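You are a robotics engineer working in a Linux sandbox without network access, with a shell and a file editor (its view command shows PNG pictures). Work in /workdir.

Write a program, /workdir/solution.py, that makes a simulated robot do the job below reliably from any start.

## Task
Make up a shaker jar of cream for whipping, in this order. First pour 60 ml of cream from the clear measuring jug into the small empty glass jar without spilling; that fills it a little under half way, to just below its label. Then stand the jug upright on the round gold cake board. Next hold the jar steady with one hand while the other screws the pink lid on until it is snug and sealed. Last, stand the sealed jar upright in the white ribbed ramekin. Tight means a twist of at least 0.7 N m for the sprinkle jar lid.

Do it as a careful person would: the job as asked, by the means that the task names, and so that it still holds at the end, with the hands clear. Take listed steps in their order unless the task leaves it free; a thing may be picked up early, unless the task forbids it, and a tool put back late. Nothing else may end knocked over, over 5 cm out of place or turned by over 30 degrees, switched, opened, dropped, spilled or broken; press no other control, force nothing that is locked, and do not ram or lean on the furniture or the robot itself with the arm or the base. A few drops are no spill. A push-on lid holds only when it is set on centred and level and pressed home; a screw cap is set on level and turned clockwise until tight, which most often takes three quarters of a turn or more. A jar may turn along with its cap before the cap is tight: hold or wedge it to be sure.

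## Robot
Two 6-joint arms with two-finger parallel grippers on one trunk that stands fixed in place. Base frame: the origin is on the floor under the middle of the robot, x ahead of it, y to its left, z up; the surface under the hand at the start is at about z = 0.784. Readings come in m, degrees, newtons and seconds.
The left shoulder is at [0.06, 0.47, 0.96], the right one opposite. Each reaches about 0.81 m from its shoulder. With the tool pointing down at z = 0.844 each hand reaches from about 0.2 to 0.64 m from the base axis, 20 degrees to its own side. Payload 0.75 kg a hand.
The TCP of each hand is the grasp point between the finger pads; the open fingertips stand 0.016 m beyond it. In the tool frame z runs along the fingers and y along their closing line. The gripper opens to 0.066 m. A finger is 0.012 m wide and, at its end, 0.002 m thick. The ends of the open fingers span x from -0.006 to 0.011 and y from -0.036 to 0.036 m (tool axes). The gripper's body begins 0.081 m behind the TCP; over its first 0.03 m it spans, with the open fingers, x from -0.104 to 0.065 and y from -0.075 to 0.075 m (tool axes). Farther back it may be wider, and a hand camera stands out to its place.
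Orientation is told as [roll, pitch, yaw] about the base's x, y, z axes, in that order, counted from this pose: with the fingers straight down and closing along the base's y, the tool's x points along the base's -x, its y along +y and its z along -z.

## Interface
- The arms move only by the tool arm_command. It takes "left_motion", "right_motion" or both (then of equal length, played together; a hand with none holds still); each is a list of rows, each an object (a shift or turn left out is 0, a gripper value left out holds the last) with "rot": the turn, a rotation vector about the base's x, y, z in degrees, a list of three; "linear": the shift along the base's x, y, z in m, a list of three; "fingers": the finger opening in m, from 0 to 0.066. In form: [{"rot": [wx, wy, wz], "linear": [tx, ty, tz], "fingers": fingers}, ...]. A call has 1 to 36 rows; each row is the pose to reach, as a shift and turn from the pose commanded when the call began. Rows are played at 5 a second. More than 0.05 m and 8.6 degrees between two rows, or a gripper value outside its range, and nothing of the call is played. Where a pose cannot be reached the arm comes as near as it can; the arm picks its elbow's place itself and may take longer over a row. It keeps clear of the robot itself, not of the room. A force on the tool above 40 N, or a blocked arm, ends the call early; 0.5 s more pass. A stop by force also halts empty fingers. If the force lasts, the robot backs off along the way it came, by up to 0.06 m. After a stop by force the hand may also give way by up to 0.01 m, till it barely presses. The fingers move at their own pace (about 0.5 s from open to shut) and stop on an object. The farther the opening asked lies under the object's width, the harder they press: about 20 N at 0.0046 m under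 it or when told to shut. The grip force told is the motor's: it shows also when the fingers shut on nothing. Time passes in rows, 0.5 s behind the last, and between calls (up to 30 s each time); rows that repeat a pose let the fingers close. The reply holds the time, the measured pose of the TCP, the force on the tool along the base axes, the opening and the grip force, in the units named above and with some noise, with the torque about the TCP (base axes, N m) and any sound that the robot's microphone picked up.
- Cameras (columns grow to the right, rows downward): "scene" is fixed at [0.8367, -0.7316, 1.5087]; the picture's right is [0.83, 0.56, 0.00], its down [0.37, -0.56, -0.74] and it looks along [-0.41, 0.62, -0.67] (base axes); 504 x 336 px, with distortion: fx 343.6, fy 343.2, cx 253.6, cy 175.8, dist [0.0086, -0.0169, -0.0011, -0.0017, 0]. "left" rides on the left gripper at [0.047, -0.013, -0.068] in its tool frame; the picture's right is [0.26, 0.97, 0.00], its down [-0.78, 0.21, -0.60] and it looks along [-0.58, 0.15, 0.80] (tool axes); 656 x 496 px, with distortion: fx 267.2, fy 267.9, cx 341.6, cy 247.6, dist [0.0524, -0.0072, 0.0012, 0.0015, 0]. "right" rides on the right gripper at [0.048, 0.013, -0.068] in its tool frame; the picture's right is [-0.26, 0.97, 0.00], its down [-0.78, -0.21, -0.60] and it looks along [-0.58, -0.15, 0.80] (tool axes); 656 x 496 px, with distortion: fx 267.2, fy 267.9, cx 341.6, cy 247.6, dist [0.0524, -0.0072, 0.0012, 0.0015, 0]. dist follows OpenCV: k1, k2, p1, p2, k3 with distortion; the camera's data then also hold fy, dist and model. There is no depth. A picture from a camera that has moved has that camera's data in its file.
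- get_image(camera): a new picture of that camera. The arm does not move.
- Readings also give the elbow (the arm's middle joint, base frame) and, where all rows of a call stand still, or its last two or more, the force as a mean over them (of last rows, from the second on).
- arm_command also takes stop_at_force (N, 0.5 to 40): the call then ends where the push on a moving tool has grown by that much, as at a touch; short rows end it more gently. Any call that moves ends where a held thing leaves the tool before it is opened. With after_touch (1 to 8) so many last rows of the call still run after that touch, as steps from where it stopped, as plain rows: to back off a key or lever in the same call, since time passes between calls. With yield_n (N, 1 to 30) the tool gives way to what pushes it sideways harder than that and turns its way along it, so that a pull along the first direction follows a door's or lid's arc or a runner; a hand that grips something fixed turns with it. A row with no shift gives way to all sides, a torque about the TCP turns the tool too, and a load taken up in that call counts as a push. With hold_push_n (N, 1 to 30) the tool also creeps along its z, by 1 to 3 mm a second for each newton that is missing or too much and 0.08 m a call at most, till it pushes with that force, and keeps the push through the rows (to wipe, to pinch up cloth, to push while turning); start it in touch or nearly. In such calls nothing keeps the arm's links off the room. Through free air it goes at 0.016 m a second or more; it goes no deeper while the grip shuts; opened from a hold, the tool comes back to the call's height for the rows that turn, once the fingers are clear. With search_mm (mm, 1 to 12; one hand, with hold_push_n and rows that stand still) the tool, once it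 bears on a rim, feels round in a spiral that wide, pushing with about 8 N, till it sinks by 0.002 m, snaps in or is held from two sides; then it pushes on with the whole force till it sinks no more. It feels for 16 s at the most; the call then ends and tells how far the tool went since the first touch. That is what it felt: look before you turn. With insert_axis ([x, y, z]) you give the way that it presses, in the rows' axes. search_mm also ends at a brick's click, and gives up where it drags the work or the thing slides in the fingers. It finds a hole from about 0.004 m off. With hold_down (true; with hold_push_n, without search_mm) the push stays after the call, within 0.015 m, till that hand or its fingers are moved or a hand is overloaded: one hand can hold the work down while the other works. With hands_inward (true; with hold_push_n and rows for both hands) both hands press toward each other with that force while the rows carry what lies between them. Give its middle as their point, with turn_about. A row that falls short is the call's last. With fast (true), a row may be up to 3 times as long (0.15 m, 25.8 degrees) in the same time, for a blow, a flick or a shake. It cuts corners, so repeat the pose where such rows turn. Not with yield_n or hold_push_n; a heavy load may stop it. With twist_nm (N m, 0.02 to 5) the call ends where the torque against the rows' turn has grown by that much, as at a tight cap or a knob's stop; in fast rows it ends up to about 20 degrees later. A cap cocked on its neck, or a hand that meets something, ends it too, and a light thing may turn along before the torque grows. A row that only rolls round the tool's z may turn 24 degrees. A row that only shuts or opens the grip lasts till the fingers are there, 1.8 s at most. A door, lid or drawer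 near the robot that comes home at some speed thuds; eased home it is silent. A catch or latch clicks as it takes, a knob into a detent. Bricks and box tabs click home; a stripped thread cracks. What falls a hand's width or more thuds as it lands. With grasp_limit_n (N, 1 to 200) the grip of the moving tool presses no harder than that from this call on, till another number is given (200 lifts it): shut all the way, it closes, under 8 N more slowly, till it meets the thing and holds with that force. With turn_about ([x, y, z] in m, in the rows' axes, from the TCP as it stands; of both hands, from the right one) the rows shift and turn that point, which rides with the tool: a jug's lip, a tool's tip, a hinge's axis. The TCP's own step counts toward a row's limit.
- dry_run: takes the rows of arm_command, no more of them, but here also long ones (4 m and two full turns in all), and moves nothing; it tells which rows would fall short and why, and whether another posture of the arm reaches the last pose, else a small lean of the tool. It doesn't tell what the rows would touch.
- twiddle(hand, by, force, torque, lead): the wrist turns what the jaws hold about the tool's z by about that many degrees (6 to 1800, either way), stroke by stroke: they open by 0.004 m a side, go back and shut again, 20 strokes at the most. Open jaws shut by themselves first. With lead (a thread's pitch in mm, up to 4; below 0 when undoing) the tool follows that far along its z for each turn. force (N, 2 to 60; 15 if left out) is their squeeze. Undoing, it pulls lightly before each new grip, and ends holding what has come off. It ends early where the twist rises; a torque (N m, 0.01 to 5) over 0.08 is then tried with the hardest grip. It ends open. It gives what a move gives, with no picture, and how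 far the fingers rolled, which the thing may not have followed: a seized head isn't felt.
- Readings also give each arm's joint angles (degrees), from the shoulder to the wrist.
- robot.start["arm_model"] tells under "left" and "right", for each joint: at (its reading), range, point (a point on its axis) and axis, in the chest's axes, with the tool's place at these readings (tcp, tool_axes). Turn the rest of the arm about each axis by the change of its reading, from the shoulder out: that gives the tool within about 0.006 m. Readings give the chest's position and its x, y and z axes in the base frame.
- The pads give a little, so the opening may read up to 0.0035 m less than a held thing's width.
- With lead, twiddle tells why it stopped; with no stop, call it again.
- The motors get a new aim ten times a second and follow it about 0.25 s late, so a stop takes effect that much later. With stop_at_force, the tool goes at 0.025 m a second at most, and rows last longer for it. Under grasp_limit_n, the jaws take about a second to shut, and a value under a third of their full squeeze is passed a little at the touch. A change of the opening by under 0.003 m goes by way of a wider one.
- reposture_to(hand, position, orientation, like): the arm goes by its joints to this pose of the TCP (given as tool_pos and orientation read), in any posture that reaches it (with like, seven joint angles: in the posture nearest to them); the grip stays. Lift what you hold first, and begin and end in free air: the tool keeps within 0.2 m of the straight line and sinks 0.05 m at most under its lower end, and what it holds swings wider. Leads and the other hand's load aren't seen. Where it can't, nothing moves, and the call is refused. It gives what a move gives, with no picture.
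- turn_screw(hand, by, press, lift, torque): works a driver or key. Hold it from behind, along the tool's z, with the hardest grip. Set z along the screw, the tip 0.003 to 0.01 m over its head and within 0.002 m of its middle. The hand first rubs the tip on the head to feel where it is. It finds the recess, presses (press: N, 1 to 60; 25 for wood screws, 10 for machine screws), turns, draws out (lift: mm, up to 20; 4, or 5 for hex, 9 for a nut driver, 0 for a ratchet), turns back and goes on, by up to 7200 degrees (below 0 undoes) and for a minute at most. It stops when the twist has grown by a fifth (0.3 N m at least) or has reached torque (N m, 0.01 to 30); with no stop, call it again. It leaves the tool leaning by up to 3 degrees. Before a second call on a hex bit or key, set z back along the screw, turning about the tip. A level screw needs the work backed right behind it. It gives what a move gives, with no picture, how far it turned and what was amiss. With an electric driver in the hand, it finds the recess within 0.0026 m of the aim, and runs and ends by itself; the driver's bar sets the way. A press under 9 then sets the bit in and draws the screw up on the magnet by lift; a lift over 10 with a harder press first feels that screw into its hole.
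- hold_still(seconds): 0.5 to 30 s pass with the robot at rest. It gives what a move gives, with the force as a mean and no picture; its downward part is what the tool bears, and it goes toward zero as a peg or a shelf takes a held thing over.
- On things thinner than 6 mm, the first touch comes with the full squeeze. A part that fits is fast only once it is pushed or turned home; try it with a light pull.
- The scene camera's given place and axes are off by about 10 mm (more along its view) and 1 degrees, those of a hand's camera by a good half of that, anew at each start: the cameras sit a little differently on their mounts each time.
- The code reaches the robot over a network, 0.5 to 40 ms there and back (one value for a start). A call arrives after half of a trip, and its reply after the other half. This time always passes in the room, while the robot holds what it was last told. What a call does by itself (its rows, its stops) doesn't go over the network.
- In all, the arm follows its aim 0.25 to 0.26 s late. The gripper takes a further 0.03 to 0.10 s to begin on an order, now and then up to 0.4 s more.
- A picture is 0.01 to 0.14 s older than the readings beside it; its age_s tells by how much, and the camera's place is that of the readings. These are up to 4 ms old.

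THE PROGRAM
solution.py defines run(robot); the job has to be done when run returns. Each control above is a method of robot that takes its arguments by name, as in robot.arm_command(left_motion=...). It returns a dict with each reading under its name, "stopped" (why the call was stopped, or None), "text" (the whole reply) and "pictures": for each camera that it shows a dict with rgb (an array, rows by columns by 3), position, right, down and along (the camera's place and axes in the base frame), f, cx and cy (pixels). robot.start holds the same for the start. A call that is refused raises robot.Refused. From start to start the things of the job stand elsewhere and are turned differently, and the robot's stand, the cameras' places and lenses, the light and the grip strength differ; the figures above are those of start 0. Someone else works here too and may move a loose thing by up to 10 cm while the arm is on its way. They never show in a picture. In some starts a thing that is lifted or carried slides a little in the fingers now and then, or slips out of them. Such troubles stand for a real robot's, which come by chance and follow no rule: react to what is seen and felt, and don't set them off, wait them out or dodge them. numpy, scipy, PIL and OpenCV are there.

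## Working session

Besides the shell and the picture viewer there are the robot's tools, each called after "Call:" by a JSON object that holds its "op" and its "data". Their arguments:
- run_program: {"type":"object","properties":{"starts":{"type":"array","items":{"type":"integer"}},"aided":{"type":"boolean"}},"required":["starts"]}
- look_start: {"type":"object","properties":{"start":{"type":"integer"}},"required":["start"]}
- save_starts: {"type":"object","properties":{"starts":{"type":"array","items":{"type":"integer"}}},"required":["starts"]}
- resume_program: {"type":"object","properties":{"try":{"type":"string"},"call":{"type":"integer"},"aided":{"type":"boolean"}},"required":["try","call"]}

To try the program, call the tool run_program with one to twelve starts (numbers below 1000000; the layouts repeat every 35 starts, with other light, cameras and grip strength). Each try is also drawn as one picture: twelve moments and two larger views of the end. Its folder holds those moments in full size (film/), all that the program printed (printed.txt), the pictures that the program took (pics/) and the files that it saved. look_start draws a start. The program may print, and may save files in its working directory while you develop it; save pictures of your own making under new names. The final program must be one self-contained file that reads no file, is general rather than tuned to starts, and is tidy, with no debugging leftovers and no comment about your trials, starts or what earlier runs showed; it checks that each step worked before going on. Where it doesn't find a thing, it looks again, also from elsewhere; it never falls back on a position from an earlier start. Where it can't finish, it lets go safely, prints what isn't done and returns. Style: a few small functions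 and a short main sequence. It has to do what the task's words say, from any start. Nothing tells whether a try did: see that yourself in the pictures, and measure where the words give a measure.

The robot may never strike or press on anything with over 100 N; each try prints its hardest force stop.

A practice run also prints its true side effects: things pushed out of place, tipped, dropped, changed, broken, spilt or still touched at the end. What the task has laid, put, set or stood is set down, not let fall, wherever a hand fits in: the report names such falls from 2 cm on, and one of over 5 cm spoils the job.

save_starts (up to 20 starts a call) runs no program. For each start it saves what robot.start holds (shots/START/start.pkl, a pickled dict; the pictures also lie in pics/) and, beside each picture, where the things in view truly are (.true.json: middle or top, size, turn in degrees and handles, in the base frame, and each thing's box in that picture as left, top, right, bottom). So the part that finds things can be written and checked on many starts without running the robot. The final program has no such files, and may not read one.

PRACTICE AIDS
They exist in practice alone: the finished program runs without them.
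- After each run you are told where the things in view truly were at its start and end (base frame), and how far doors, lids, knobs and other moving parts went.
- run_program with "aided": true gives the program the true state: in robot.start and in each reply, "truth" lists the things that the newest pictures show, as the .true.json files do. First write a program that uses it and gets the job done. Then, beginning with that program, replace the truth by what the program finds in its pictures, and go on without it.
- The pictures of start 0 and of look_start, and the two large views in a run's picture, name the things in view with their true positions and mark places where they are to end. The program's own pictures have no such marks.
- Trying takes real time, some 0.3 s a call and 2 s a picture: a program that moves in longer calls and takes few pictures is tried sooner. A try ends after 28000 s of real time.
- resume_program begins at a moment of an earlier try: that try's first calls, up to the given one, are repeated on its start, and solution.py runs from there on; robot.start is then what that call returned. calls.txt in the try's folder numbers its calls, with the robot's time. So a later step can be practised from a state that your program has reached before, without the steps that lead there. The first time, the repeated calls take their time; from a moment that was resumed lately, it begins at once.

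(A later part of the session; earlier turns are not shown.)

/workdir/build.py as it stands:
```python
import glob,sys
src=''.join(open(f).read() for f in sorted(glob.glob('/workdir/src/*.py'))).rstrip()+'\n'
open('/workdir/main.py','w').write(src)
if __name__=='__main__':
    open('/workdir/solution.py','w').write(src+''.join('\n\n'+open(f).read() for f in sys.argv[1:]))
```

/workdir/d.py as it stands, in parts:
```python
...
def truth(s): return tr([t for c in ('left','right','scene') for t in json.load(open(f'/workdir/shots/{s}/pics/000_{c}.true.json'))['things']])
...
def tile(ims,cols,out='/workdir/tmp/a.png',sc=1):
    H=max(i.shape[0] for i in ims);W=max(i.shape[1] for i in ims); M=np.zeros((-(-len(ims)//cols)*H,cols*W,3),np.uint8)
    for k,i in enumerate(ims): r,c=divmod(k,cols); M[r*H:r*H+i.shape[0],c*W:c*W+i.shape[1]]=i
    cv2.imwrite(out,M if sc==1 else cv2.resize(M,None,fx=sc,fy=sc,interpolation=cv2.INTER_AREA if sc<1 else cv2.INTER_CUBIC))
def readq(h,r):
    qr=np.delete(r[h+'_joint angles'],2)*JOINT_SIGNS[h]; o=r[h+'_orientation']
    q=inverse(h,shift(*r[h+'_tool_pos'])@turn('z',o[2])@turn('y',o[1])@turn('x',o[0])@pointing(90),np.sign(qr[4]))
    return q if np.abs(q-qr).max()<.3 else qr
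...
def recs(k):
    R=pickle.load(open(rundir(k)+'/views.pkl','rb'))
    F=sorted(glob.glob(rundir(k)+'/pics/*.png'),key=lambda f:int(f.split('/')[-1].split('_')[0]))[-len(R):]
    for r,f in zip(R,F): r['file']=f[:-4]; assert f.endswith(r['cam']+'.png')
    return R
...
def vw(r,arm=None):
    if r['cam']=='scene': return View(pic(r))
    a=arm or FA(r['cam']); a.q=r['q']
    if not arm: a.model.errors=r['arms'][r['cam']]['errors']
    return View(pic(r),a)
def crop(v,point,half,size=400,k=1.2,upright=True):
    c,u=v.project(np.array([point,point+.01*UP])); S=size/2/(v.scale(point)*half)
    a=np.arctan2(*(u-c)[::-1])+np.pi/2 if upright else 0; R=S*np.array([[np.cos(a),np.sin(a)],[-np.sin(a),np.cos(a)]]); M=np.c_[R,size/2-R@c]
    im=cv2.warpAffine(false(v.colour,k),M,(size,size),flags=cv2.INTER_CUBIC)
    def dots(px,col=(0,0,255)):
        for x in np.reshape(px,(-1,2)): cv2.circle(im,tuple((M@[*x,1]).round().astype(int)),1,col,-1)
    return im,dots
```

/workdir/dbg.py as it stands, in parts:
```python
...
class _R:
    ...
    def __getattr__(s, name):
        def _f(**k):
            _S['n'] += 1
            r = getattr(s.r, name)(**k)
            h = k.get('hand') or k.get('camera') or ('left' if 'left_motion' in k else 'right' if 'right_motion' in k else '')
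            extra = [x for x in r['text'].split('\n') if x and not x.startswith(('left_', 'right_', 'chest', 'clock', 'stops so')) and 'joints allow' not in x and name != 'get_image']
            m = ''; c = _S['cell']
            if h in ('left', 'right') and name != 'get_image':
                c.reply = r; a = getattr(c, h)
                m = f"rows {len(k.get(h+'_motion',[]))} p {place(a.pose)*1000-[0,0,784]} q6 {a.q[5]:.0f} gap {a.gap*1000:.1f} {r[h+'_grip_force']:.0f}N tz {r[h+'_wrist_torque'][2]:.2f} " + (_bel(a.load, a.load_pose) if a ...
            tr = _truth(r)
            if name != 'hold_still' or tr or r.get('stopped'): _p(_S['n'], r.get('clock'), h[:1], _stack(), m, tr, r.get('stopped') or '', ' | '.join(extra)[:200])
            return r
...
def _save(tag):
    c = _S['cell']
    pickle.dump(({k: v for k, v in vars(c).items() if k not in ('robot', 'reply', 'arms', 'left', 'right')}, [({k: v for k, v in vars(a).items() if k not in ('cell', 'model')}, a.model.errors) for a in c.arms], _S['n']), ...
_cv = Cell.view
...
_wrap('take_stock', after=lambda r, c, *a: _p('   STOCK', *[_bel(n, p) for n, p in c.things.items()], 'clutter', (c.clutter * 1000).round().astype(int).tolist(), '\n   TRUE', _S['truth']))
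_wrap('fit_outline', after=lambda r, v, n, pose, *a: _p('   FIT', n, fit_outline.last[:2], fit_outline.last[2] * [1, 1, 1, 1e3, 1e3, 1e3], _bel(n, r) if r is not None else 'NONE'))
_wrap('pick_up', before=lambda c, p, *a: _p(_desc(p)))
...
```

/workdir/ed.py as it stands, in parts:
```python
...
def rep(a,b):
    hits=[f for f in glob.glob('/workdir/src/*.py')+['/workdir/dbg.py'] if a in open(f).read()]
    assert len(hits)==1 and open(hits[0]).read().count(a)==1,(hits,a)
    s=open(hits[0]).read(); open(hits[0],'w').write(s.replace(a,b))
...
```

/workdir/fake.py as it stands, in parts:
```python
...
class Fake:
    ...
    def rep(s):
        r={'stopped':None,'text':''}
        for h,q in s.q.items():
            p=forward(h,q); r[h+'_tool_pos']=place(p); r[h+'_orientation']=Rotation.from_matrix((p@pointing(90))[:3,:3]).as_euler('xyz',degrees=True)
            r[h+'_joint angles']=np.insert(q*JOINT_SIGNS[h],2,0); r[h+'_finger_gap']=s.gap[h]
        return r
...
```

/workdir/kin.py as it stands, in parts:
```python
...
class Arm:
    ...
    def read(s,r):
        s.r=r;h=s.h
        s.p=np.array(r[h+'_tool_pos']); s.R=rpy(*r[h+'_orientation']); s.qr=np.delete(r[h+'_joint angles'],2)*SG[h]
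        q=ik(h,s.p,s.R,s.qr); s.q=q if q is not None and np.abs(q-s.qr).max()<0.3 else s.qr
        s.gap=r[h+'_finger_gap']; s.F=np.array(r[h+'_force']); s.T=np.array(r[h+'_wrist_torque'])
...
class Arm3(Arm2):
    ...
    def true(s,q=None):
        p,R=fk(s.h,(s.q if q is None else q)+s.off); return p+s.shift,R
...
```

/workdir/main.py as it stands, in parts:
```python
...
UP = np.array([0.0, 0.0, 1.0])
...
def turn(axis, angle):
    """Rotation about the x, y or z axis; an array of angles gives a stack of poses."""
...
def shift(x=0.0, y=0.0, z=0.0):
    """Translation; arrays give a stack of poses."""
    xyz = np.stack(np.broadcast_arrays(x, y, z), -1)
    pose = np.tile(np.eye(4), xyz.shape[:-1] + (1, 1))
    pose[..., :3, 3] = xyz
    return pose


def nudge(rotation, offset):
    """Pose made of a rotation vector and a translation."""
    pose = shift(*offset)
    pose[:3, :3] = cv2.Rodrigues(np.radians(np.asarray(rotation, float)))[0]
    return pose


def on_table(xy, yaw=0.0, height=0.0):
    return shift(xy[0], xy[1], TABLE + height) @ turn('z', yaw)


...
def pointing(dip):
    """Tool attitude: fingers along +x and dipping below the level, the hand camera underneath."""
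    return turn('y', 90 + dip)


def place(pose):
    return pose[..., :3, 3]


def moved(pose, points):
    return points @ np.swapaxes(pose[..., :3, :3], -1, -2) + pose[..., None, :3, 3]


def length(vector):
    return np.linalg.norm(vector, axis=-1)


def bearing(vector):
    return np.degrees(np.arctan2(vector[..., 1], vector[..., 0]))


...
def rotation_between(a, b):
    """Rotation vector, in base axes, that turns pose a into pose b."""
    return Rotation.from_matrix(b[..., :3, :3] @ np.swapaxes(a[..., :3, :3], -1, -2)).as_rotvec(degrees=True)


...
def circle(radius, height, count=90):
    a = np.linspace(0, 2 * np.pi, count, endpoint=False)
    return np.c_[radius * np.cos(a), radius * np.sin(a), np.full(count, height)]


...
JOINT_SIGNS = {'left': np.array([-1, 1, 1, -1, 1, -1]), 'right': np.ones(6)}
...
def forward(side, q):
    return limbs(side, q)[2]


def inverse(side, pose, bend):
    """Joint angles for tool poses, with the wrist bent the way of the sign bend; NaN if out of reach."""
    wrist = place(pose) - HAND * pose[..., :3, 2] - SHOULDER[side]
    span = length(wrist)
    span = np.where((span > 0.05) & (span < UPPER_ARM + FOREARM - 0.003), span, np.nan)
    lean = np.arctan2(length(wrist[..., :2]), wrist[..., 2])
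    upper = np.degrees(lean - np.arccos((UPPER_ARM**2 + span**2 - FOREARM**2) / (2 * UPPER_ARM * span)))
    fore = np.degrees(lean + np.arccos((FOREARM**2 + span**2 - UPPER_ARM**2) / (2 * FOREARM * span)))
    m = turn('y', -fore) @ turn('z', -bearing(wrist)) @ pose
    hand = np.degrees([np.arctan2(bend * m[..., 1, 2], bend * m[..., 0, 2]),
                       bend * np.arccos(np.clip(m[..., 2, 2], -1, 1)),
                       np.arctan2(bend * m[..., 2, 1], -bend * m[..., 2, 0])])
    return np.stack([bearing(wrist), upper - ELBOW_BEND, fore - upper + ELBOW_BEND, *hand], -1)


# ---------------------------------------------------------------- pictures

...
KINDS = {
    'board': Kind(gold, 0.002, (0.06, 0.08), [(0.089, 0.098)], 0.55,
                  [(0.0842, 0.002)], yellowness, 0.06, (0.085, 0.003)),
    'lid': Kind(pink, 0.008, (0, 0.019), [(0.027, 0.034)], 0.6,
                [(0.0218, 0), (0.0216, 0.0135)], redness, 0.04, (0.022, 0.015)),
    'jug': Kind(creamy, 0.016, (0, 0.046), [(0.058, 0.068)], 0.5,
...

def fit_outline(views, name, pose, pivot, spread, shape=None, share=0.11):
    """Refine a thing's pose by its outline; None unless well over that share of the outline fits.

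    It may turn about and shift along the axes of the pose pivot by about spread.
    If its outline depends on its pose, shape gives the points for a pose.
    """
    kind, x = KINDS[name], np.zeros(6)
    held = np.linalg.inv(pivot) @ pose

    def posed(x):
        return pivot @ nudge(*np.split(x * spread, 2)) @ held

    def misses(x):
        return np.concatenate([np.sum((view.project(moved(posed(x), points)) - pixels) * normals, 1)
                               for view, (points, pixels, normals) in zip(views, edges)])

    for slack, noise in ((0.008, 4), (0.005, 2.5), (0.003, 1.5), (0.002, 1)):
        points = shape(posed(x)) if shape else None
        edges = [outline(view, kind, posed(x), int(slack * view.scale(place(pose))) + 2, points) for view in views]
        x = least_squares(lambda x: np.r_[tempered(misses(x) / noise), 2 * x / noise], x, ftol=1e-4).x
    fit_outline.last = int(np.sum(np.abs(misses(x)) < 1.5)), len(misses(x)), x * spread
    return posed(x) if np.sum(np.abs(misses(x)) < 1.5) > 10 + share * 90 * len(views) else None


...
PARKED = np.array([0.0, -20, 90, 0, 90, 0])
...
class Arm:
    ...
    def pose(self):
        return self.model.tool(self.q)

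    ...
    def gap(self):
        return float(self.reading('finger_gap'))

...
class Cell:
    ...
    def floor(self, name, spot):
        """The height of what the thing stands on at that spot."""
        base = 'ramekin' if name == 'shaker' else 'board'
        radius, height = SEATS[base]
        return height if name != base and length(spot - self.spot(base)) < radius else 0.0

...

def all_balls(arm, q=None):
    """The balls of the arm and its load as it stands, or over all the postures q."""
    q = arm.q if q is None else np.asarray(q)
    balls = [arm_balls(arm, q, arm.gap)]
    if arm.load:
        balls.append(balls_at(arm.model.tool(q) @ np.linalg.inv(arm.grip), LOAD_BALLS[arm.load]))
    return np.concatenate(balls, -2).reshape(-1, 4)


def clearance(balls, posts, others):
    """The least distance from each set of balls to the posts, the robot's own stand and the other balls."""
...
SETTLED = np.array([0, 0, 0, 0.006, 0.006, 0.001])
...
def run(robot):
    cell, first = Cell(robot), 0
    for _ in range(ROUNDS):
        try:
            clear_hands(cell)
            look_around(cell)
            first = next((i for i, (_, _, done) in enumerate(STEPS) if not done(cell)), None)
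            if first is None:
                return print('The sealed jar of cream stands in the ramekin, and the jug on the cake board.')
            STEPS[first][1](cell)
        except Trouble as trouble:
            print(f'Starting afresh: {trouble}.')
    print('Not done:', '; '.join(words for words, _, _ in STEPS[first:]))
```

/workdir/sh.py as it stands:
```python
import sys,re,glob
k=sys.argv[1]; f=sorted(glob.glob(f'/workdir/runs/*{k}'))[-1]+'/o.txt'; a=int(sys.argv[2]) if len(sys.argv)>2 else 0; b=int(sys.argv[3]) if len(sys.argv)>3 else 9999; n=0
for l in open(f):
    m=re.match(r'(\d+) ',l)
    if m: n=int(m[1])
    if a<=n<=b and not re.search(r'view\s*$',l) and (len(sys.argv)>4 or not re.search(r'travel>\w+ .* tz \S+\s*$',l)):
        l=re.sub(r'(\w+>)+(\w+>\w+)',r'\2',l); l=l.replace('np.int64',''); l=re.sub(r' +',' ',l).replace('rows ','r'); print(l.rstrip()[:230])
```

Call:
{"op": "run_program", "data": {"starts": [0,6,11,27,34,3], "aided": true}}

```text
start 0: the program ran to its end; ended at 72 s after 71 calls; force stops 0; side effects: none; picture: runs/018_start0/film.png
truly, at the start (base frame, m): measuring jug middle [0.352, -0.231, 0.856], turned 57.0 degrees; sprinkle jar middle [0.542, -0.04, 0.83], turned 31.0 degrees; cake board middle [0.677, -0.231, 0.785], turned -110.0 degrees; ramekin middle [0.612, 0.192, 0.807], turned 134.0 degrees; sprinkle jar lid middle [0.462, 0.15, 0.791], turned -90.0 degrees; bundled apron middle [0.368, 0.452, 0.844], turned -82.0 degrees
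truly, at the end (base frame, m): measuring jug middle [0.352, -0.231, 0.856], turned 57.0 degrees; sprinkle jar middle [0.542, -0.04, 0.83], turned 31.0 degrees; cake board middle [0.677, -0.231, 0.785], turned -110.0 degrees; ramekin middle [0.612, 0.192, 0.807], turned 134.0 degrees; bundled apron middle [0.368, 0.452, 0.844], turned -82.0 degrees; bundled apron middle [0.37, 0.465, 0.806], turned -90.0 degrees
^^^^^^^^^^^^^^^^^^^^^^^^^^^^^^^
  File "solution.py", line 1442, in _g
    if after: after(r, *a, **k)
              ~~~~~^^^^^^^^^^^^
TypeError: <lambda>() got an unexpected keyword argument 'share'

start 6: the program ran to its end; ended at 74 s after 71 calls; force stops 0; side effects: none; picture: runs/018_start6/film.png
truly, at the start (base frame, m): measuring jug middle [0.292, -0.104, 0.856], turned -8.0 degrees; sprinkle jar middle [0.336, 0.073, 0.83], turned -134.0 degrees; cake board middle [0.525, -0.127, 0.785], turned -34.0 degrees; ramekin middle [0.558, 0.105, 0.807], turned 123.0 degrees; sprinkle jar lid middle [0.4, 0.215, 0.791], turned -90.0 degrees; bundled apron middle [0.368, 0.452, 0.844], turned -82.0 degrees; bundled apron middle [0.37, 0.465, 0.806], turned -90.0 degrees
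truly, at the end (base frame, m): measuring jug middle [0.292, -0.104, 0.856], turned -8.0 degrees; sprinkle jar middle [0.336, 0.073, 0.83], turned -134.0 degrees; cake board middle [0.525, -0.127, 0.785], turned -34.0 degrees; ramekin middle [0.558, 0.105, 0.807], turned 123.0 degrees; bundled apron middle [0.368, 0.452, 0.844], turned -82.0 degrees; bundled apron middle [0.37, 0.465, 0.806], turned -90.0 degrees
^^^^^^^^^^^^^^^^^^^^^^^^^^^^^^^
  File "solution.py", line 1442, in _g
    if after: after(r, *a, **k)
              ~~~~~^^^^^^^^^^^^
TypeError: <lambda>() got an unexpected keyword argument 'share'

start 11: the program ran to its end; ended at 72 s after 71 calls; force stops 0; side effects: none; picture: runs/018_start11/film.png
truly, at the start (base frame, m): measuring jug middle [0.267, -0.072, 0.856], turned 8.0 degrees; sprinkle jar middle [0.308, 0.072, 0.83], turned -49.0 degrees; cake board middle [0.598, -0.096, 0.785], turned -1.0 degrees; ramekin middle [0.587, 0.204, 0.807], turned -88.0 degrees; sprinkle jar lid middle [0.4, 0.227, 0.791], turned -90.0 degrees; bundled apron middle [0.368, 0.452, 0.844], turned -82.0 degrees; bundled apron middle [0.37, 0.465, 0.806], turned -90.0 degrees
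truly, at the end (base frame, m): measuring jug middle [0.267, -0.072, 0.856], turned 8.0 degrees; sprinkle jar middle [0.308, 0.072, 0.83], turned -49.0 degrees; cake board middle [0.598, -0.096, 0.785], turned -1.0 degrees; ramekin middle [0.587, 0.204, 0.807], turned -88.0 degrees; bundled apron middle [0.368, 0.452, 0.844], turned -82.0 degrees; bundled apron middle [0.37, 0.465, 0.806], turned -90.0 degrees
^^^^^^^^^^^^^^^^^^^^^^^^^^^^^^^
  File "solution.py", line 1442, in _g
    if after: after(r, *a, **k)
              ~~~~~^^^^^^^^^^^^
TypeError: <lambda>() got an unexpected keyword argument 'share'

start 27: the program ran to its end; ended at 74 s after 71 calls; force stops 0; side effects: none; picture: runs/018_start27/film.png
truly, at the start (base frame, m): measuring jug middle [0.4, -0.224, 0.856], turned -24.0 degrees; sprinkle jar middle [0.322, 0.076, 0.83], turned 126.0 degrees; cake board middle [0.695, -0.175, 0.785], turned -143.0 degrees; ramekin middle [0.604, 0.156, 0.807], turned -170.0 degrees; sprinkle jar lid middle [0.438, 0.1, 0.791], turned -90.0 degrees; bundled apron middle [0.368, 0.402, 0.844], turned -82.0 degrees; bundled apron middle [0.37, 0.415, 0.806], turned -90.0 degrees
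truly, at the end (base frame, m): measuring jug middle [0.4, -0.224, 0.856], turned -24.0 degrees; sprinkle jar middle [0.322, 0.076, 0.83], turned 126.0 degrees; cake board middle [0.695, -0.175, 0.785], turned -143.0 degrees; ramekin middle [0.604, 0.156, 0.807], turned -170.0 degrees; bundled apron middle [0.368, 0.402, 0.844], turned -82.0 degrees; bundled apron middle [0.37, 0.415, 0.806], turned -90.0 degrees
^^^^^^^^^^^^^^^^^^^^^^^^^^^^^^^
  File "solution.py", line 1442, in _g
    if after: after(r, *a, **k)
              ~~~~~^^^^^^^^^^^^
TypeError: <lambda>() got an unexpected keyword argument 'share'

start 34: the program ran to its end; ended at 73 s after 71 calls; force stops 0; side effects: none; picture: runs/018_start34/film.png
truly, at the start (base frame, m): measuring jug middle [0.365, -0.117, 0.856], turned 169.0 degrees; sprinkle jar middle [0.394, 0.028, 0.83], turned -94.0 degrees; cake board middle [0.625, -0.228, 0.785], turned 171.0 degrees; ramekin middle [0.562, 0.16, 0.807], turned 10.0 degrees; sprinkle jar lid middle [0.4, 0.139, 0.791], turned -90.0 degrees; bundled apron middle [0.368, 0.402, 0.844], turned -82.0 degrees; bundled apron middle [0.37, 0.415, 0.806], turned -90.0 degrees
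truly, at the end (base frame, m): measuring jug middle [0.365, -0.117, 0.856], turned 169.0 degrees; sprinkle jar middle [0.394, 0.028, 0.83], turned -94.0 degrees; cake board middle [0.625, -0.228, 0.785], turned 171.0 degrees; ramekin middle [0.562, 0.16, 0.807], turned 10.0 degrees; bundled apron middle [0.368, 0.402, 0.844], turned -82.0 degrees; bundled apron middle [0.37, 0.415, 0.806], turned -90.0 degrees
^^^^^^^^^^^^^^^^^^^^^^^^^^^^^^^
  File "solution.py", line 1442, in _g
    if after: after(r, *a, **k)
              ~~~~~^^^^^^^^^^^^
TypeError: <lambda>() got an unexpected keyword argument 'share'

start 3: the program ran to its end; ended at 74 s after 71 calls; force stops 0; side effects: none; picture: runs/018_start3/film.png
truly, at the start (base frame, m): measuring jug middle [0.371, -0.271, 0.856], turned 22.0 degrees; sprinkle jar middle [0.268, 0.02, 0.83], turned -9.0 degrees; cake board middle [0.694, -0.139, 0.785], turned 170.0 degrees; ramekin middle [0.532, 0.012, 0.807], turned -87.0 degrees; sprinkle jar lid middle [0.4, 0.099, 0.791], turned -90.0 degrees; bundled apron middle [0.368, 0.452, 0.844], turned -82.0 degrees
truly, at the end (base frame, m): measuring jug middle [0.371, -0.271, 0.856], turned 22.0 degrees; sprinkle jar middle [0.268, 0.02, 0.83], turned -9.0 degrees; cake board middle [0.694, -0.139, 0.785], turned 170.0 degrees; ramekin middle [0.532, 0.012, 0.807], turned -87.0 degrees; bundled apron middle [0.368, 0.452, 0.844], turned -82.0 degrees; bundled apron middle [0.37, 0.465, 0.806], turned -90.0 degrees
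^^^^^^^^^^^^^^^^^^^^^^^^^^^^^^^
  File "solution.py", line 1442, in _g
    if after: after(r, *a, **k)
              ~~~~~^^^^^^^^^^^^
TypeError: <lambda>() got an unexpected keyword argument 'share'
```

```bash
cd /workdir && sed -i "s/after=lambda r, v, n, pose, \*a: /after=lambda r, v, n, pose, *a, **k: /" dbg.py && cat > sim.py <<'E'
"""Kinematic stand-in with stubbed perception: tests planning and recovery logic only."""
import sys,os,io,contextlib,time,json
os.environ['OMP_NUM_THREADS']=os.environ['OPENBLAS_NUM_THREADS']='1'
import numpy as np
from d import truth
def one(s,seed,slip=0):
    G={'__name__':'sol'}; os.makedirs(f'/workdir/tmp/sim{s}',exist_ok=True); os.chdir(f'/workdir/tmp/sim{s}')
    exec(compile(open('/workdir/main.py').read(),'solution.py','exec'),G); g=type('g',(),{k:staticmethod(v) if callable(v) else v for k,v in G.items() if not k.startswith('__')})
    rng=np.random.default_rng([s,seed]); t=truth(s%35)
    ap=[x for cam in('left','right','scene') for x in json.load(open(f'/workdir/shots/{s%35}/pics/000_{cam}.true.json'))['things'] if 'apron' in x['name']]
    if 'cup' not in t: t['cup']=(t['board']+t['ramekin'])/2+(.08,.03)
    T={n:g.on_table(t[n],t['yaw'] if n=='jug' else 0) for n in('board','ramekin','jug','jar','lid')}
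    clutter=np.array([(*t['cup'],.027,.06)]+[(*a['centre'][:2],.17,.1) for a in ap[:1]])
    rad={'board':.085,'ramekin':.045,'jug':.085,'jar':.026,'shaker':.026,'lid':.022}
    S=dict(level=.002,turn=0,victim=rng.choice(['jug','jar','jar','lid','ramekin','board']) if seed else None,notes=[],clock=0,slip=slip)
    class R:
        class Refused(Exception): pass
        def __init__(s): s.q={h:g.PARKED.copy() for h in('left','right')}; s.cmd={h:s.q[h]+g.SAG for h in s.q}; s.gap={h:.066 for h in s.q}; s.held={}; s.start=s.rep()
        def rep(s,stopped=None):
            r={'stopped':stopped,'text':'','clock':S['clock']}; S['clock']+=1
            for h,q in s.q.items():
                p=g.forward(h,q); r[h+'_tool_pos']=g.place(p); r[h+'_orientation']=g.Rotation.from_matrix((p@g.pointing(90))[:3,:3]).as_euler('xyz',degrees=True)
                r[h+'_joint angles']=np.insert(q*g.JOINT_SIGNS[h],2,0); r[h+'_finger_gap']=s.gap[h]; r[h+'_grip_force']=0; r[h+'_wrist_torque']=[0,0,0]
            return r
        def go(s,h,cmd,free=False):
            s.cmd[h]=cmd; s.q[h]=cmd-g.SAG if free else np.clip(s.q[h],cmd-g.SAG-g.FRICTION,cmd-g.SAG+g.FRICTION); p=g.forward(h,s.q[h]); loads=[n for n,_ in s.held.values()]
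            if h in s.held and s.held[h][0] in T and loads.count(s.held[h][0])==1: T[s.held[h][0]]=p@s.held[h][1]
            if 'lid' in loads and 'jar' in T and g.length(g.place(T['lid'])-g.place(T['jar'])-.08*g.UP)<.004:
                T['shaker']=T.pop('jar'); del T['lid']; s.held={k:('shaker',np.linalg.inv(g.forward(k,s.q[k]))@T['shaker']) for k in s.held}
            v=S['victim']
            if v in T and v not in loads and g.length(g.place(p)-g.place(T[v])-.05*g.UP)<.16:
                balls=np.concatenate([G['all_balls'](a) for a in G['_S']['cell'].arms])
                for k in range(100):
                    a=rng.uniform(0,6.3); x=g.place(T[v])[:2]+rng.uniform(.03,.1)*np.array([np.cos(a),np.sin(a)])
                    if x[0]>.2+rad[v] and all(g.length(x-g.place(T[m])[:2])>rad[v]+rad[m]+.015 for m in T if m!=v) and (g.length(clutter[:,:2]-x)>clutter[:,2]+rad[v]).all() and g.clearance(balls,np.array([[*x,rad[v],g.KINDS[v].top]]),())>0:
                        T[v]=g.on_table(x,g.bearing(T[v][:2,0])+rng.uniform(-15,15)); S['notes'].append(f'<{v}>'); break
                S['victim']=None
            if h in s.held and S['slip'] and T[s.held[h][0]][2,3]>g.TABLE+.012 and T[s.held[h][0]][2,2]>.99 and rng.random()<.01:
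                n=s.held.pop(h)[0]; s.gap[h]=0; s.drop(n); S['slip']-=1; S['notes'].append(f'<slip {n}>'); return 'the held thing left the tool'
        def drop(s,n): T[n]=g.on_table(g.place(T[n]),g.bearing(T[n][:2,0]),G['_S']['cell'].floor(n,g.place(T[n])[:2]))
        def reposture_to(s,hand,position,orientation,like): s.go(hand,np.delete(like,2)*g.JOINT_SIGNS[hand]+getattr(G['_S']['cell'],hand).sag,True); return s.rep()
        def hold_still(s,seconds): return s.rep()
        def get_image(s,camera): return {**s.rep(),'pictures':{camera:None}}
        def arm_command(s,left_motion=None,right_motion=None,twist_nm=None,**k):
            for h,rows in(('left',left_motion),('right',right_motion)):
                b=prev=g.forward(h,s.cmd[h])
                for row in rows or []:
                    p=g.nudge(row['rot'],g.place(b)+row['linear']); p[:3,:3]=p[:3,:3]@b[:3,:3]; rv=g.rotation_between(prev,p)
                    if g.length(g.place(p)-g.place(prev))>.05 or g.length(rv)>8.6 and not(g.length(rv)<24 and g.length(np.cross(rv,p[:3,2]))<.1): S['notes'].append('<ROW TOO LONG>')
                    prev=p; c=g.inverse(h,p,np.sign(s.cmd[h][4])); q6=s.q[h][5]
                    if np.isnan(c).any(): return s.rep('out of reach')
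                    if why:=s.go(h,c): s.cmd[h]=s.q[h]; return s.rep(why)
                    if twist_nm:
                        S['turn']+=s.q[h][5]-q6
                        if S['turn']>240+37*twist_nm: s.cmd[h]=s.q[h]; return s.rep('the torque grew')
                    if 'fingers' in row:
                        if row['fingers']>0:
                            s.gap[h]=row['fingers']
                            if h in s.held:
                                n=s.held.pop(h)[0]
                                if T[n][2,3]>g.TABLE+.02: S['notes'].append(f'<DROPPED {n}>')
                                s.drop(n)
                        elif h not in s.held:
                            s.gap[h]=0; p=g.forward(h,s.q[h])
                            for n,pt,w in(('jug',(.09,0,.11),.005),('jar',(0,0,.05),.05),('lid',(0,0,.015),.042),('shaker',(0,0,.1),.042),('shaker',(0,0,.05),.05)):
                                if n in T and g.length(g.place(T[n]@g.shift(*pt))-g.place(p))<.024: s.held[h]=n,np.linalg.inv(p)@T[n]; s.gap[h]=w; break
            tilt=np.degrees(np.arccos(min(1,T['jug'][2,2]))); new=.002+(tilt-64)*.007
            if new>S['level']:
                S['level']=new
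                if g.length((g.place(T['jug']@g.shift(*g.LIP))-g.place(T['jar']))[:2])>.012 and '<SPILL>' not in S['notes']: S['notes'].append('<SPILL>')
            return s.rep()
    class V:
        def __init__(s,p,arm=None): s.q=arm.q if arm else None; s.pose=arm.pose@g.shift(*g.LENS_AT) if arm else np.eye(4); s.colour=np.zeros((9,9,3),np.float32)
        def project(s,p): return p[...,:2]
    def search(views,name,near=(.48,-.03),span=.42): return g.place(T[name])[:2] if name in T and (np.abs(g.place(T[name])[:2]-near)<span).all() and T[name][2,3]<g.TABLE+.02 else None
    def fit_outline(views,name,pose,*a,**k):
        G['fit_outline'].last=0,0,np.zeros(6)
        if name in T and g.length(d:=g.place(T[name])-g.place(pose))<.012: return g.shift(*d)@pose
    G.update(View=V,search=search,fit_outline=fit_outline,calibrate=lambda *a:{'a':0},handle_match=lambda v,p:p[:,:2,0]@T['jug'][:2,0],cream_level=lambda *a:S['level'],
        table_map=lambda *a:(np.array([(x,y) for x in np.arange(.27,.8,.03) for y in np.arange(-.4,.4,.03)]),clutter))
    exec(compile(open('/workdir/dbg.py').read().replace("pickle.dump(","(lambda *a:0)("),'solution.py','exec'),G)
    out=io.StringIO(); t0=time.time()
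    with contextlib.redirect_stdout(out): G['run'](R())
    o=out.getvalue().replace('Starting afresh: ','').replace('\n',' '); ok='The sealed' in o
    moves=[l.split()[1] for l in open('o.txt') if 'PLAN' in l][::2]
    return ok and not any(n[1].isupper() for n in S['notes']),f"{s} {S['clock']} {time.time()-t0:.0f}s {','.join(moves)} {' '.join(S['notes'])} {o.split('The sealed')[0][:330]}"+('' if ok else str({n:g.place(p)[:2].round(2).tolist() for n,p in T.items()}))
if __name__=='__main__':
    from multiprocessing import Pool
    seed=int(sys.argv[1]); ss=eval(sys.argv[2]); res=Pool(2).starmap(one,[(s,seed,int(os.environ.get('SLIP',0))) for s in ss],1)
    for ok,l in res:
        if not ok or len(sys.argv)>3: print('ok ' if ok else 'BAD',l)
    print(sum(r[0] for r in res),'of',len(res))
E
python build.py dbg.py; time python sim.py 0 "range(6)" v
```

```text
ok  0 461 6s jug,jar,jug,jug,lid,shaker  
ok  1 460 5s jug,lid,jug,jug,lid,shaker  
ok  2 483 7s jug,jar,jug,jug,lid,shaker  no free way for the left arm. 
ok  3 459 5s jug,jar,jug,jug,lid,shaker  
ok  4 409 4s jug,jug,jug,lid,shaker  
ok  5 463 5s jug,lid,jug,jug,lid,shaker  
6 of 6
real	0m17.187s
user	0m29.550s
sys	0m2.321s
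```

Call:
{"op": "run_program", "data": {"starts": [0,6,11,27,34], "aided": true}}

```text
start 0: the program ran to its end; ended at 727 s after 520 calls; force stops 0; side effects: jug is still touched; picture: runs/019_start0/film.png
truly, at the start (base frame, m): measuring jug middle [0.352, -0.231, 0.856], turned 57.0 degrees; sprinkle jar middle [0.542, -0.04, 0.83], turned 31.0 degrees; cake board middle [0.677, -0.231, 0.785], turned -110.0 degrees; ramekin middle [0.612, 0.192, 0.807], turned 134.0 degrees; sprinkle jar lid middle [0.462, 0.15, 0.791], turned -90.0 degrees; bundled apron middle [0.368, 0.452, 0.844], turned -82.0 degrees
truly, at the end (base frame, m): measuring jug middle [0.518, -0.034, 0.888], turned -40.0 degrees; sprinkle jar middle [0.42, 0.049, 0.83], turned 41.0 degrees; cake board middle [0.677, -0.231, 0.785], turned -110.0 degrees; ramekin middle [0.612, 0.192, 0.807], turned 134.0 degrees; candle cup middle [0.742, 0.05, 0.806], turned -90.0 degrees; sprinkle jar lid middle [0.462, 0.15, 0.791], turned -90.0 degrees; bundled apron middle [0.368, 0.452, 0.844], turned -82.0 degrees; bundled apron middle [0.37, 0.465, 0.806], turned -90.0 degrees
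Starting afresh: the jar is not where it was.
Starting afresh: no way to pour.
Starting afresh: no way to move the jug.
Starting afresh: no view of the jug.
Starting afresh: no way to move the jug.
Starting afresh: no way to move the jug.
Starting afresh: no way to move the jug.
Starting afresh: no way to move the jug.
Not done: stand the jug on the cake board; screw the lid on; stand the jar in the ramekin

start 6: the program ran to its end; ended at 755 s after 519 calls; force stops 0; side effects: none; picture: runs/019_start6/film.png
truly, at the start (base frame, m): measuring jug middle [0.292, -0.104, 0.856], turned -8.0 degrees; sprinkle jar middle [0.336, 0.073, 0.83], turned -134.0 degrees; cake board middle [0.525, -0.127, 0.785], turned -34.0 degrees; ramekin middle [0.558, 0.105, 0.807], turned 123.0 degrees; sprinkle jar lid middle [0.4, 0.215, 0.791], turned -90.0 degrees; bundled apron middle [0.368, 0.452, 0.844], turned -82.0 degrees; bundled apron middle [0.37, 0.465, 0.806], turned -90.0 degrees
truly, at the end (base frame, m): measuring jug middle [0.538, -0.139, 0.859], turned -28.0 degrees; sprinkle jar middle [0.558, 0.105, 0.838], turned -132.0 degrees; cake board middle [0.525, -0.127, 0.785], turned -34.0 degrees; ramekin middle [0.558, 0.105, 0.807], turned 124.0 degrees; bundled apron middle [0.368, 0.452, 0.844], turned -82.0 degrees; bundled apron middle [0.37, 0.465, 0.806], turned -90.0 degrees
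Starting afresh: no way to move the jug.
The sealed jar of cream stands in the ramekin, and the jug on the cake board.

start 11: the program ran to its end; ended at 503 s after 370 calls; force stops 0; side effects: spilled 166 ml or g; something was spilt; picture: runs/019_start11/film.png
truly, at the start (base frame, m): measuring jug middle [0.267, -0.072, 0.856], turned 8.0 degrees; sprinkle jar middle [0.308, 0.072, 0.83], turned -49.0 degrees; cake board middle [0.598, -0.096, 0.785], turned -1.0 degrees; ramekin middle [0.587, 0.204, 0.807], turned -88.0 degrees; sprinkle jar lid middle [0.4, 0.227, 0.791], turned -90.0 degrees; bundled apron middle [0.368, 0.452, 0.844], turned -82.0 degrees; bundled apron middle [0.37, 0.465, 0.806], turned -90.0 degrees
truly, at the end (base frame, m): measuring jug middle [0.313, -0.164, 0.856], turned -8.0 degrees; sprinkle jar middle [0.311, 0.084, 0.83], turned -49.0 degrees; cake board middle [0.598, -0.096, 0.785], turned -1.0 degrees; ramekin middle [0.587, 0.204, 0.807], turned -88.0 degrees; bundled apron middle [0.368, 0.452, 0.844], turned -82.0 degrees; bundled apron middle [0.37, 0.465, 0.806], turned -90.0 degrees
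Starting afresh: the jar is not where it was.
Starting afresh: the jar is not where it was.
Starting afresh: the jug is not to be seen.
Starting afresh: the jug is not to be seen.
Starting afresh: the jug is not to be seen.
Starting afresh: the jug is not to be seen.
Starting afresh: the jug is not to be seen.
Starting afresh: the jug is not to be seen.
Starting afresh: the jug is not to be seen.
Not done: pour the cream into the jar; stand the jug on the cake board; screw the lid on; stand the jar in the ramekin

start 27: the program ran to its end; ended at 892 s after 635 calls; force stops 1, the hardest at 40 N; side effects: none; picture: runs/019_start27/film.png
truly, at the start (base frame, m): measuring jug middle [0.4, -0.224, 0.856], turned -24.0 degrees; sprinkle jar middle [0.322, 0.076, 0.83], turned 126.0 degrees; cake board middle [0.695, -0.175, 0.785], turned -143.0 degrees; ramekin middle [0.604, 0.156, 0.807], turned -170.0 degrees; sprinkle jar lid middle [0.438, 0.1, 0.791], turned -90.0 degrees; bundled apron middle [0.368, 0.402, 0.844], turned -82.0 degrees; bundled apron middle [0.37, 0.415, 0.806], turned -90.0 degrees
truly, at the end (base frame, m): measuring jug middle [0.701, -0.181, 0.859], turned -60.0 degrees; sprinkle jar middle [0.606, 0.149, 0.838], turned 174.0 degrees; cake board middle [0.695, -0.175, 0.785], turned -143.0 degrees; ramekin middle [0.604, 0.156, 0.807], turned -169.0 degrees; bundled apron middle [0.368, 0.402, 0.844], turned -82.0 degrees; bundled apron middle [0.37, 0.415, 0.806], turned -90.0 degrees
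Starting afresh: the jar is not where it was.
Starting afresh: the jar is not where it was.
Starting afresh: stopped in row 10 (right hand): the force on the tool passed its limit at 40 N (the readings are from after the stop) (hand on the other arm); the commanded pose is now the measured one.
Starting afresh: reposture_to was refused: it found no way there; nothing moved.
The sealed jar of cream stands in the ramekin, and the jug on the cake board.

start 34: the program ran to its end; ended at 531 s after 384 calls; force stops 0; side effects: none; picture: runs/019_start34/film.png
truly, at the start (base frame, m): measuring jug middle [0.365, -0.117, 0.856], turned 169.0 degrees; sprinkle jar middle [0.394, 0.028, 0.83], turned -94.0 degrees; cake board middle [0.625, -0.228, 0.785], turned 171.0 degrees; ramekin middle [0.562, 0.16, 0.807], turned 10.0 degrees; sprinkle jar lid middle [0.4, 0.139, 0.791], turned -90.0 degrees; bundled apron middle [0.368, 0.402, 0.844], turned -82.0 degrees; bundled apron middle [0.37, 0.415, 0.806], turned -90.0 degrees
truly, at the end (base frame, m): measuring jug middle [0.613, -0.217, 0.859], turned 150.0 degrees; sprinkle jar middle [0.562, 0.162, 0.838], turned -92.0 degrees; cake board middle [0.625, -0.228, 0.785], turned 171.0 degrees; ramekin middle [0.562, 0.16, 0.807], turned 10.0 degrees; bundled apron middle [0.368, 0.402, 0.844], turned -82.0 degrees; bundled apron middle [0.37, 0.415, 0.806], turned -90.0 degrees
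The sealed jar of cream stands in the ramekin, and the jug on the cake board.
```

```bash
cd /workdir; python sim.py 0 "range(35)"; python sim.py 1 "range(70)"
```

```text
BAD 18 333 18s jug,jug  no way to put the lid on. no way to put the lid on. no way to put the lid on. no way to put the lid on. no way to put the lid on. no way to put the lid on. no way to put the lid on. Not done: screw the lid on; stand the jar in the ramekin {'board': [0.64, -0.13], 'ramekin': [0.64, 0.1], 'jug': [0.65, -0.13], 'jar': [0.4, -0.03], 'lid': [0.4, 0.1]}
BAD 21 414 5s jug,jar,jug  no view of the jug. no view of the jug. no view of the jug. no view of the jug. no view of the jug. no view of the jug. no view of the jug. no view of the jug. Not done: stand the jug on the cake board; screw the lid on; stand the jar in the ramekin {'board': [0.67, -0.32], 'ramekin': [0.56, 0.05], 'jug': [0.41, -0.05], 'jar': [0.3, -0.01], 'lid': [0.4, 0.02]}
BAD 24 472 5s jug,lid,jar,jug  no view of the jug. no view of the jug. no view of the jug. no view of the jug. no view of the jug. no view of the jug. no view of the jug. no view of the jug. Not done: stand the jug on the cake board; screw the lid on; stand the jar in the ramekin {'board': [0.71, -0.28], 'ramekin': [0.62, -0.05], 'jug': [0.49, -0.04], 'jar': [0.42, 0.05], 'lid': [0.51, 0.14]}
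BAD 29 365 4s lid,jug  no view of the jug. no view of the jug. no view of the jug. no view of the jug. no view of the jug. no view of the jug. no view of the jug. no view of the jug. Not done: stand the jug on the cake board; screw the lid on; stand the jar in the ramekin {'board': [0.72, -0.26], 'ramekin': [0.6, -0.02], 'jug': [0.48, 0.0], 'jar': [0.44, 0.11], 'lid': [0.54, 0.17]}
BAD 32 240 4s jug  no free way for the left arm. no free way for the left arm. no free way for the left arm. no free way for the left arm. no free way for the left arm. no free way for the left arm. no free way for the left arm. no free way for the left arm. no free way for the left arm. Not done: pour the cream into the jar; stand the jug on the {'board': [0.62, -0.35], 'ramekin': [0.54, -0.1], 'jug': [0.35, -0.36], 'jar': [0.37, -0.07], 'lid': [0.4, -0.0]}
30 of 35
BAD 11 408 4s lid,jug,jug,lid,shaker <jar> <ROW TOO LONG> 
BAD 18 333 18s jug,jug  no way to put the lid on. no way to put the lid on. no way to put the lid on. no way to put the lid on. no way to put the lid on. no way to put the lid on. no way to put the lid on. Not done: screw the lid on; stand the jar in the ramekin {'board': [0.64, -0.13], 'ramekin': [0.64, 0.1], 'jug': [0.65, -0.13], 'jar': [0.4, -0.03], 'lid': [0.4, 0.1]}
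BAD 21 414 5s jug,jar,jug <ramekin> no view of the jug. no view of the jug. no view of the jug. no view of the jug. no view of the jug. no view of the jug. no view of the jug. no view of the jug. Not done: stand the jug on the cake board; screw the lid on; stand the jar in the ramekin {'board': [0.67, -0.32], 'ramekin': [0.6, 0.07], 'jug': [0.41, -0.05], 'jar': [0.3, -0.01], 'lid': [0.4, 0.02]}
BAD 24 433 20s jug,lid,jar,jug <jug> the jug is not where it was. no view of the jug. no view of the jug. no view of the jug. no view of the jug. no view of the jug. no view of the jug. no view of the jug. Not done: stand the jug on the cake board; screw the lid on; stand the jar in the ramekin {'board': [0.71, -0.28], 'ramekin': [0.62, -0.05], 'jug': [0.49, -0.04], 'jar': [0.42, 0.05], 'lid': [0.51, 0.14]}
BAD 29 365 4s lid,jug  no view of the jug. no view of the jug. no view of the jug. no view of the jug. no view of the jug. no view of the jug. no view of the jug. no view of the jug. Not done: stand the jug on the cake board; screw the lid on; stand the jar in the ramekin {'board': [0.72, -0.26], 'ramekin': [0.6, -0.02], 'jug': [0.48, 0.0], 'jar': [0.44, 0.11], 'lid': [0.54, 0.17]}
BAD 32 240 4s jug  no free way for the left arm. no free way for the left arm. no free way for the left arm. no free way for the left arm. no free way for the left arm. no free way for the left arm. no free way for the left arm. no free way for the left arm. no free way for the left arm. Not done: pour the cream into the jar; stand the jug on the {'board': [0.62, -0.35], 'ramekin': [0.54, -0.1], 'jug': [0.35, -0.36], 'jar': [0.37, -0.07], 'lid': [0.4, -0.0]}
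BAD 53 333 18s jug,jug  no way to put the lid on. no way to put the lid on. no way to put the lid on. no way to put the lid on. no way to put the lid on. no way to put the lid on. no way to put the lid on. Not done: screw the lid on; stand the jar in the ramekin {'board': [0.64, -0.13], 'ramekin': [0.64, 0.1], 'jug': [0.65, -0.13], 'jar': [0.4, -0.03], 'lid': [0.4, 0.1]}
BAD 56 431 5s jug,jug,jar,jug <jug> the jug is not where it was. no view of the jug. no view of the jug. no view of the jug. no view of the jug. no view of the jug. no view of the jug. no view of the jug. Not done: stand the jug on the cake board; screw the lid on; stand the jar in the ramekin {'board': [0.67, -0.32], 'ramekin': [0.56, 0.05], 'jug': [0.41, -0.05], 'jar': [0.3, -0.01], 'lid': [0.4, 0.02]}
BAD 59 472 5s jug,lid,jar,jug  no view of the jug. no view of the jug. no view of the jug. no view of the jug. no view of the jug. no view of the jug. no view of the jug. no view of the jug. Not done: stand the jug on the cake board; screw the lid on; stand the jar in the ramekin {'board': [0.71, -0.28], 'ramekin': [0.62, -0.05], 'jug': [0.49, -0.04], 'jar': [0.42, 0.05], 'lid': [0.51, 0.14]}
BAD 67 240 4s jug  no free way for the left arm. no free way for the left arm. no free way for the left arm. no free way for the left arm. no free way for the left arm. no free way for the left arm. no free way for the left arm. no free way for the left arm. no free way for the left arm. Not done: pour the cream into the jar; stand the jug on the {'board': [0.62, -0.35], 'ramekin': [0.54, -0.1], 'jug': [0.35, -0.36], 'jar': [0.37, -0.07], 'lid': [0.4, -0.0]}
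60 of 70
```

```bash
cd /workdir && python sh.py 019_start11 150 215 | grep -v "TRUE\|settle\|let_go" | sed 's/ q6 .*N tz [-0-9.]*//' | cut -c1-170 | head -80
```

```text
 FIT jar (90, 90) [ 0. 0. 0. -0.3 -0.4 0.1] ~jar(307.2,73.9,46.6 y0.0 t0.0)
 PLAN jug right -1 ['HANDLE0'] [252.7 -73. ]->[416. 34.7] turn -28 h27 r20
151 191.2 r pour_cream>carry r21 p [507.1 13.2 111. ] ~jug(428.4,29.3,92.8 y-20.0 t0.7) jug(427,27,88 y-20 t1)
 FIT jar (90, 90) [ 0. 0. 0. -0.3 -0.3 0.1] ~jar(307.1,73.9,46.6 y0.0 t0.0)
 FIT jug (75, 75) [ 0.1 -0.8 -0.2 2.4 0.6 0.3] ~jug(428.0,30.0,89.9 y-20.1 t0.2)
154 200.0 r pour_cream>tilt_jug r36 p [450.8 34.7 215.1] ~jug(415.5,35.2,139.5 y-19.9 t51.6) jug(417,32,138 y-20 t53)
155 201.3 r pour_cream>tilt_jug r4 p [446.9 36.5 218.2] ~jug(413.3,36.6,141.8 y-20.1 t52.9) jug(415,33,141 y-20 t54)
157 203.7 check>view jug(417,31,144 y-20 t55)
 FIT jar (90, 90) [ 0. 0. 0. -0.3 -0.5 0.1] ~jar(307.1,73.8,46.6 y0.0 t0.0)
 FIT jug (40, 43) [ 0.5 0.1 0. 3. -1.5 0.2] ~jug(418.2,33.8,144.1 y-20.8 t54.0)
 FIT jar (40, 40) [ 0. 0. 0. -1.7 5.1 1.1] ~jar(305.7,79.3,47.6 y0.0 t0.0)
TROUBLE the jar is not where it was @ far_wall>confirm
164 217.6 l travel>swing r18 p [282.6 158.1 284.2] jug(417,31,145 y-20 t55)
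STEP look_around real 347s
167 223.5 tour>view jug(417,31,146 y-20 t55)
175 229.2 l travel>jump r0 p [270.3 163. 323. ] jug(416,31,146 y-20 t55)
181 236.3 l travel>jump r0 p [337.7 244.8 292.6] jug(417,31,146 y-20 t55)
182 237.4 tour>view jug(417,31,147 y-20 t55)
 FIT board (294, 298) [ 0. 0. 0. -3. 0.2 0. ] ~board(596.9,-91.5,0.0 y0.0 t0.0)
 FIT ramekin (464, 468) [ 0. 0. 0. 2.3 -0.5 0. ] ~ramekin(583.2,208.9,23.0 y0.0 t0.0)
 FIT jar (538, 540) [ 0. 0. 0. 1.1 -1.1 0. ] ~jar(308.3,74.6,46.5 y0.0 t0.0)
 FIT lid (545, 552) [0. 0. 0. 0.5 1.4 0. ] ~lid(390.6,201.4,7.5 y0.0 t0.0)
 STOCK ~board(596.9,-91.5,0.0 y0.0 t0.0) ~ramekin(583.2,208.9,23.0 y0.0 t0.0) ~jug(267.3,-70.9,72.5 y8.0 t0.0) ~jar(308.3,74.6,46.5 y0.0 t0.0) ~lid(390.6,201.4,7.5 y0.0 t
 PLAN jar left +1 ['JAR0'] [308.3 74.6]->[308.3 74.6] turn 5 h18 r20
185 262.5 l grasp>set_fingers r2 p [359.5 472.9 389.9] jug(417,31,148 y-20 t55)
186 264.1 r travel>swing r5 p [444.4 30.8 266.2] ~jug(418.6,33.7,187.5 y-25.8 t55.3) jug(417,31,188 y-25 t56)
TROUBLE reposture_to was refused: it found no way there; nothing moved @ travel>jump
188 265.8 r jump>jump r0 p [312.2 68.4 228.4] ~jug(342.4,6.6,182.1 y105.5 t111.7) jug(340,3,183 y105 t111) jar(298,49,49 y-45 t29)
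189 267.2 r jump>jump r0 p [249.1 32. 266.9] ~jug(295.4,-35.8,278.6 y121.0 t142.7) jug(295,-39,280 y120 t142) jar(311,84,46 y-49 t0)
190 269.3 r travel>swing r8 p [249.2 41.1 179.8] ~jug(296.0,-23.3,202.9 y120.7 t138.3) jug(295,-27,205 y120 t137)
 FIT jar (37, 56) [ 0. 0. 0. 1.8 11.4 0.4] ~jar(310.2,86.0,46.9 y0.0 t0.0)
TROUBLE the jar is not where it was @ grasp>confirm
195 279.5 l travel>swing r14 p [352.4 118.6 266.5] jug(295,-27,206 y120 t137)
STEP look_around real 648s
213 296.7 tour>view jug(295,-26,206 y120 t137)
 FIT board (500, 500) [ 0. 0. 0. 0. -2.2 0. ] ~board(597.9,-92.7,0.0 y0.0 t0.0)
 FIT ramekin (496, 509) [0. 0. 0. 1.4 0.3 0. ] ~ramekin(583.7,208.2,23.0 y0.0 t0.0)
 FIT jar (538, 538) [ 0. 0. 0. 0.5 -0.1 0. ] ~jar(310.2,87.0,46.5 y0.0 t0.0)
 FIT lid (551, 552) [0. 0. 0. 1.5 0.6 0. ] ~lid(391.1,201.0,7.5 y0.0 t0.0)
 STOCK ~board(597.9,-92.7,0.0 y0.0 t0.0) ~ramekin(583.7,208.2,23.0 y0.0 t0.0) ~jug(267.3,-70.9,72.5 y8.0 t0.0) ~jar(310.2,87.0,46.5 y0.0 t0.0) ~lid(391.1,201.0,7.5 y0.0 t
```

```bash
cd /workdir && cat > t14.py <<'E'
from d import *
ims=[]
for k in sys.argv[1:]:
    R=recs(k); L=[r for r in R if 'fill' in r['tag']]
    if not L: continue
    G=[r for r,n in zip(L,L[1:]+[None]) if n is None or n['n']-r['n']>12]
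    for r in G:
        v=vw(r); jar=r['things']['jar']
        im,dots=crop(v,place(jar)+.05*UP,.062,400)
        pose=fit_outline([v],'jar',jar,jar,SETTLED); l=fit_outline.last
        b=turn('z',bearing(place(jar)-place(v.pose)))
        print(k,r['n'],l[:2],'along/left/up',None if pose is None else (place(pose)-place(jar))@b[:3,:3]*1000,'q',r['q'].round(),'d',length(place(jar)-place(v.pose)).round(3))
        dots(v.project(moved(jar,np.r_[circle(.0204,.0755,40),circle(.026,0,40),circle(.026,.0405,24)])),(0,0,255))
        ims.append(im)
tile(ims,4,sc=.9)
E
python t14.py 019_start0 019_start6 019_start11 019_start27 019_start34; for s in 0 6 27 34; do grep -h LEVEL runs/019_start$s/o.txt | awk '{printf "%s ",$2}'; echo; done
```

```text
019_start0 239 (36, 38) along/left/up [-4.992 -0.402  1.007] q [-57.  29. 130. -23. -52.   7.] d 0.159
019_start0 401 (38, 38) along/left/up [-4.632 -0.368  1.028] q [-57.  29. 131. -22. -52.   7.] d 0.162
019_start6 216 (39, 39) along/left/up [ 2.014  0.509 -0.004] q [-38.  19. 144.  42. -44.  -8.] d 0.18
019_start11 163 (40, 40) along/left/up [-5.343  0.551  1.093] q [-46.  16. 145.  36. -31. -13.] d 0.196
019_start27 156 (40, 40) along/left/up [-0.646  0.854  0.273] q [-26.  60.  55. -52. 104. 131.] d 0.189
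019_start34 156 (39, 39) along/left/up [ 0.018 -0.607  0.031] q [-28.  50.  77. -60.  74. 122.] d 0.163
2.0 2.0 2.0 2.0 2.0 2.0 2.0 2.0 2.0 2.0 2.0 2.0 2.0 2.0 2.0 2.0 2.0 2.0 5.3 6.3 10.3 13.8 17.8 20.3 23.5 26.5 29.0 31.8 33.8 34.0 
2.0 2.0 2.0 2.0 2.0 2.0 2.0 2.0 2.0 2.0 2.0 2.0 2.0 4.5 9.0 12.5 15.5 19.3 23.3 25.3 28.3 30.0 31.3 33.3 33.5 
2.0 2.0 2.0 2.0 2.0 2.0 2.0 2.0 2.0 2.0 2.0 2.0 5.0 8.3 12.0 17.5 21.3 25.8 26.8 29.5 32.0 34.5 34.5 
2.0 2.0 2.0 2.0 2.0 2.0 2.0 2.0 2.0 2.0 4.5 7.8 17.8 9.5 17.8 21.3 25.0 28.0 30.5 33.8 33.8 
```

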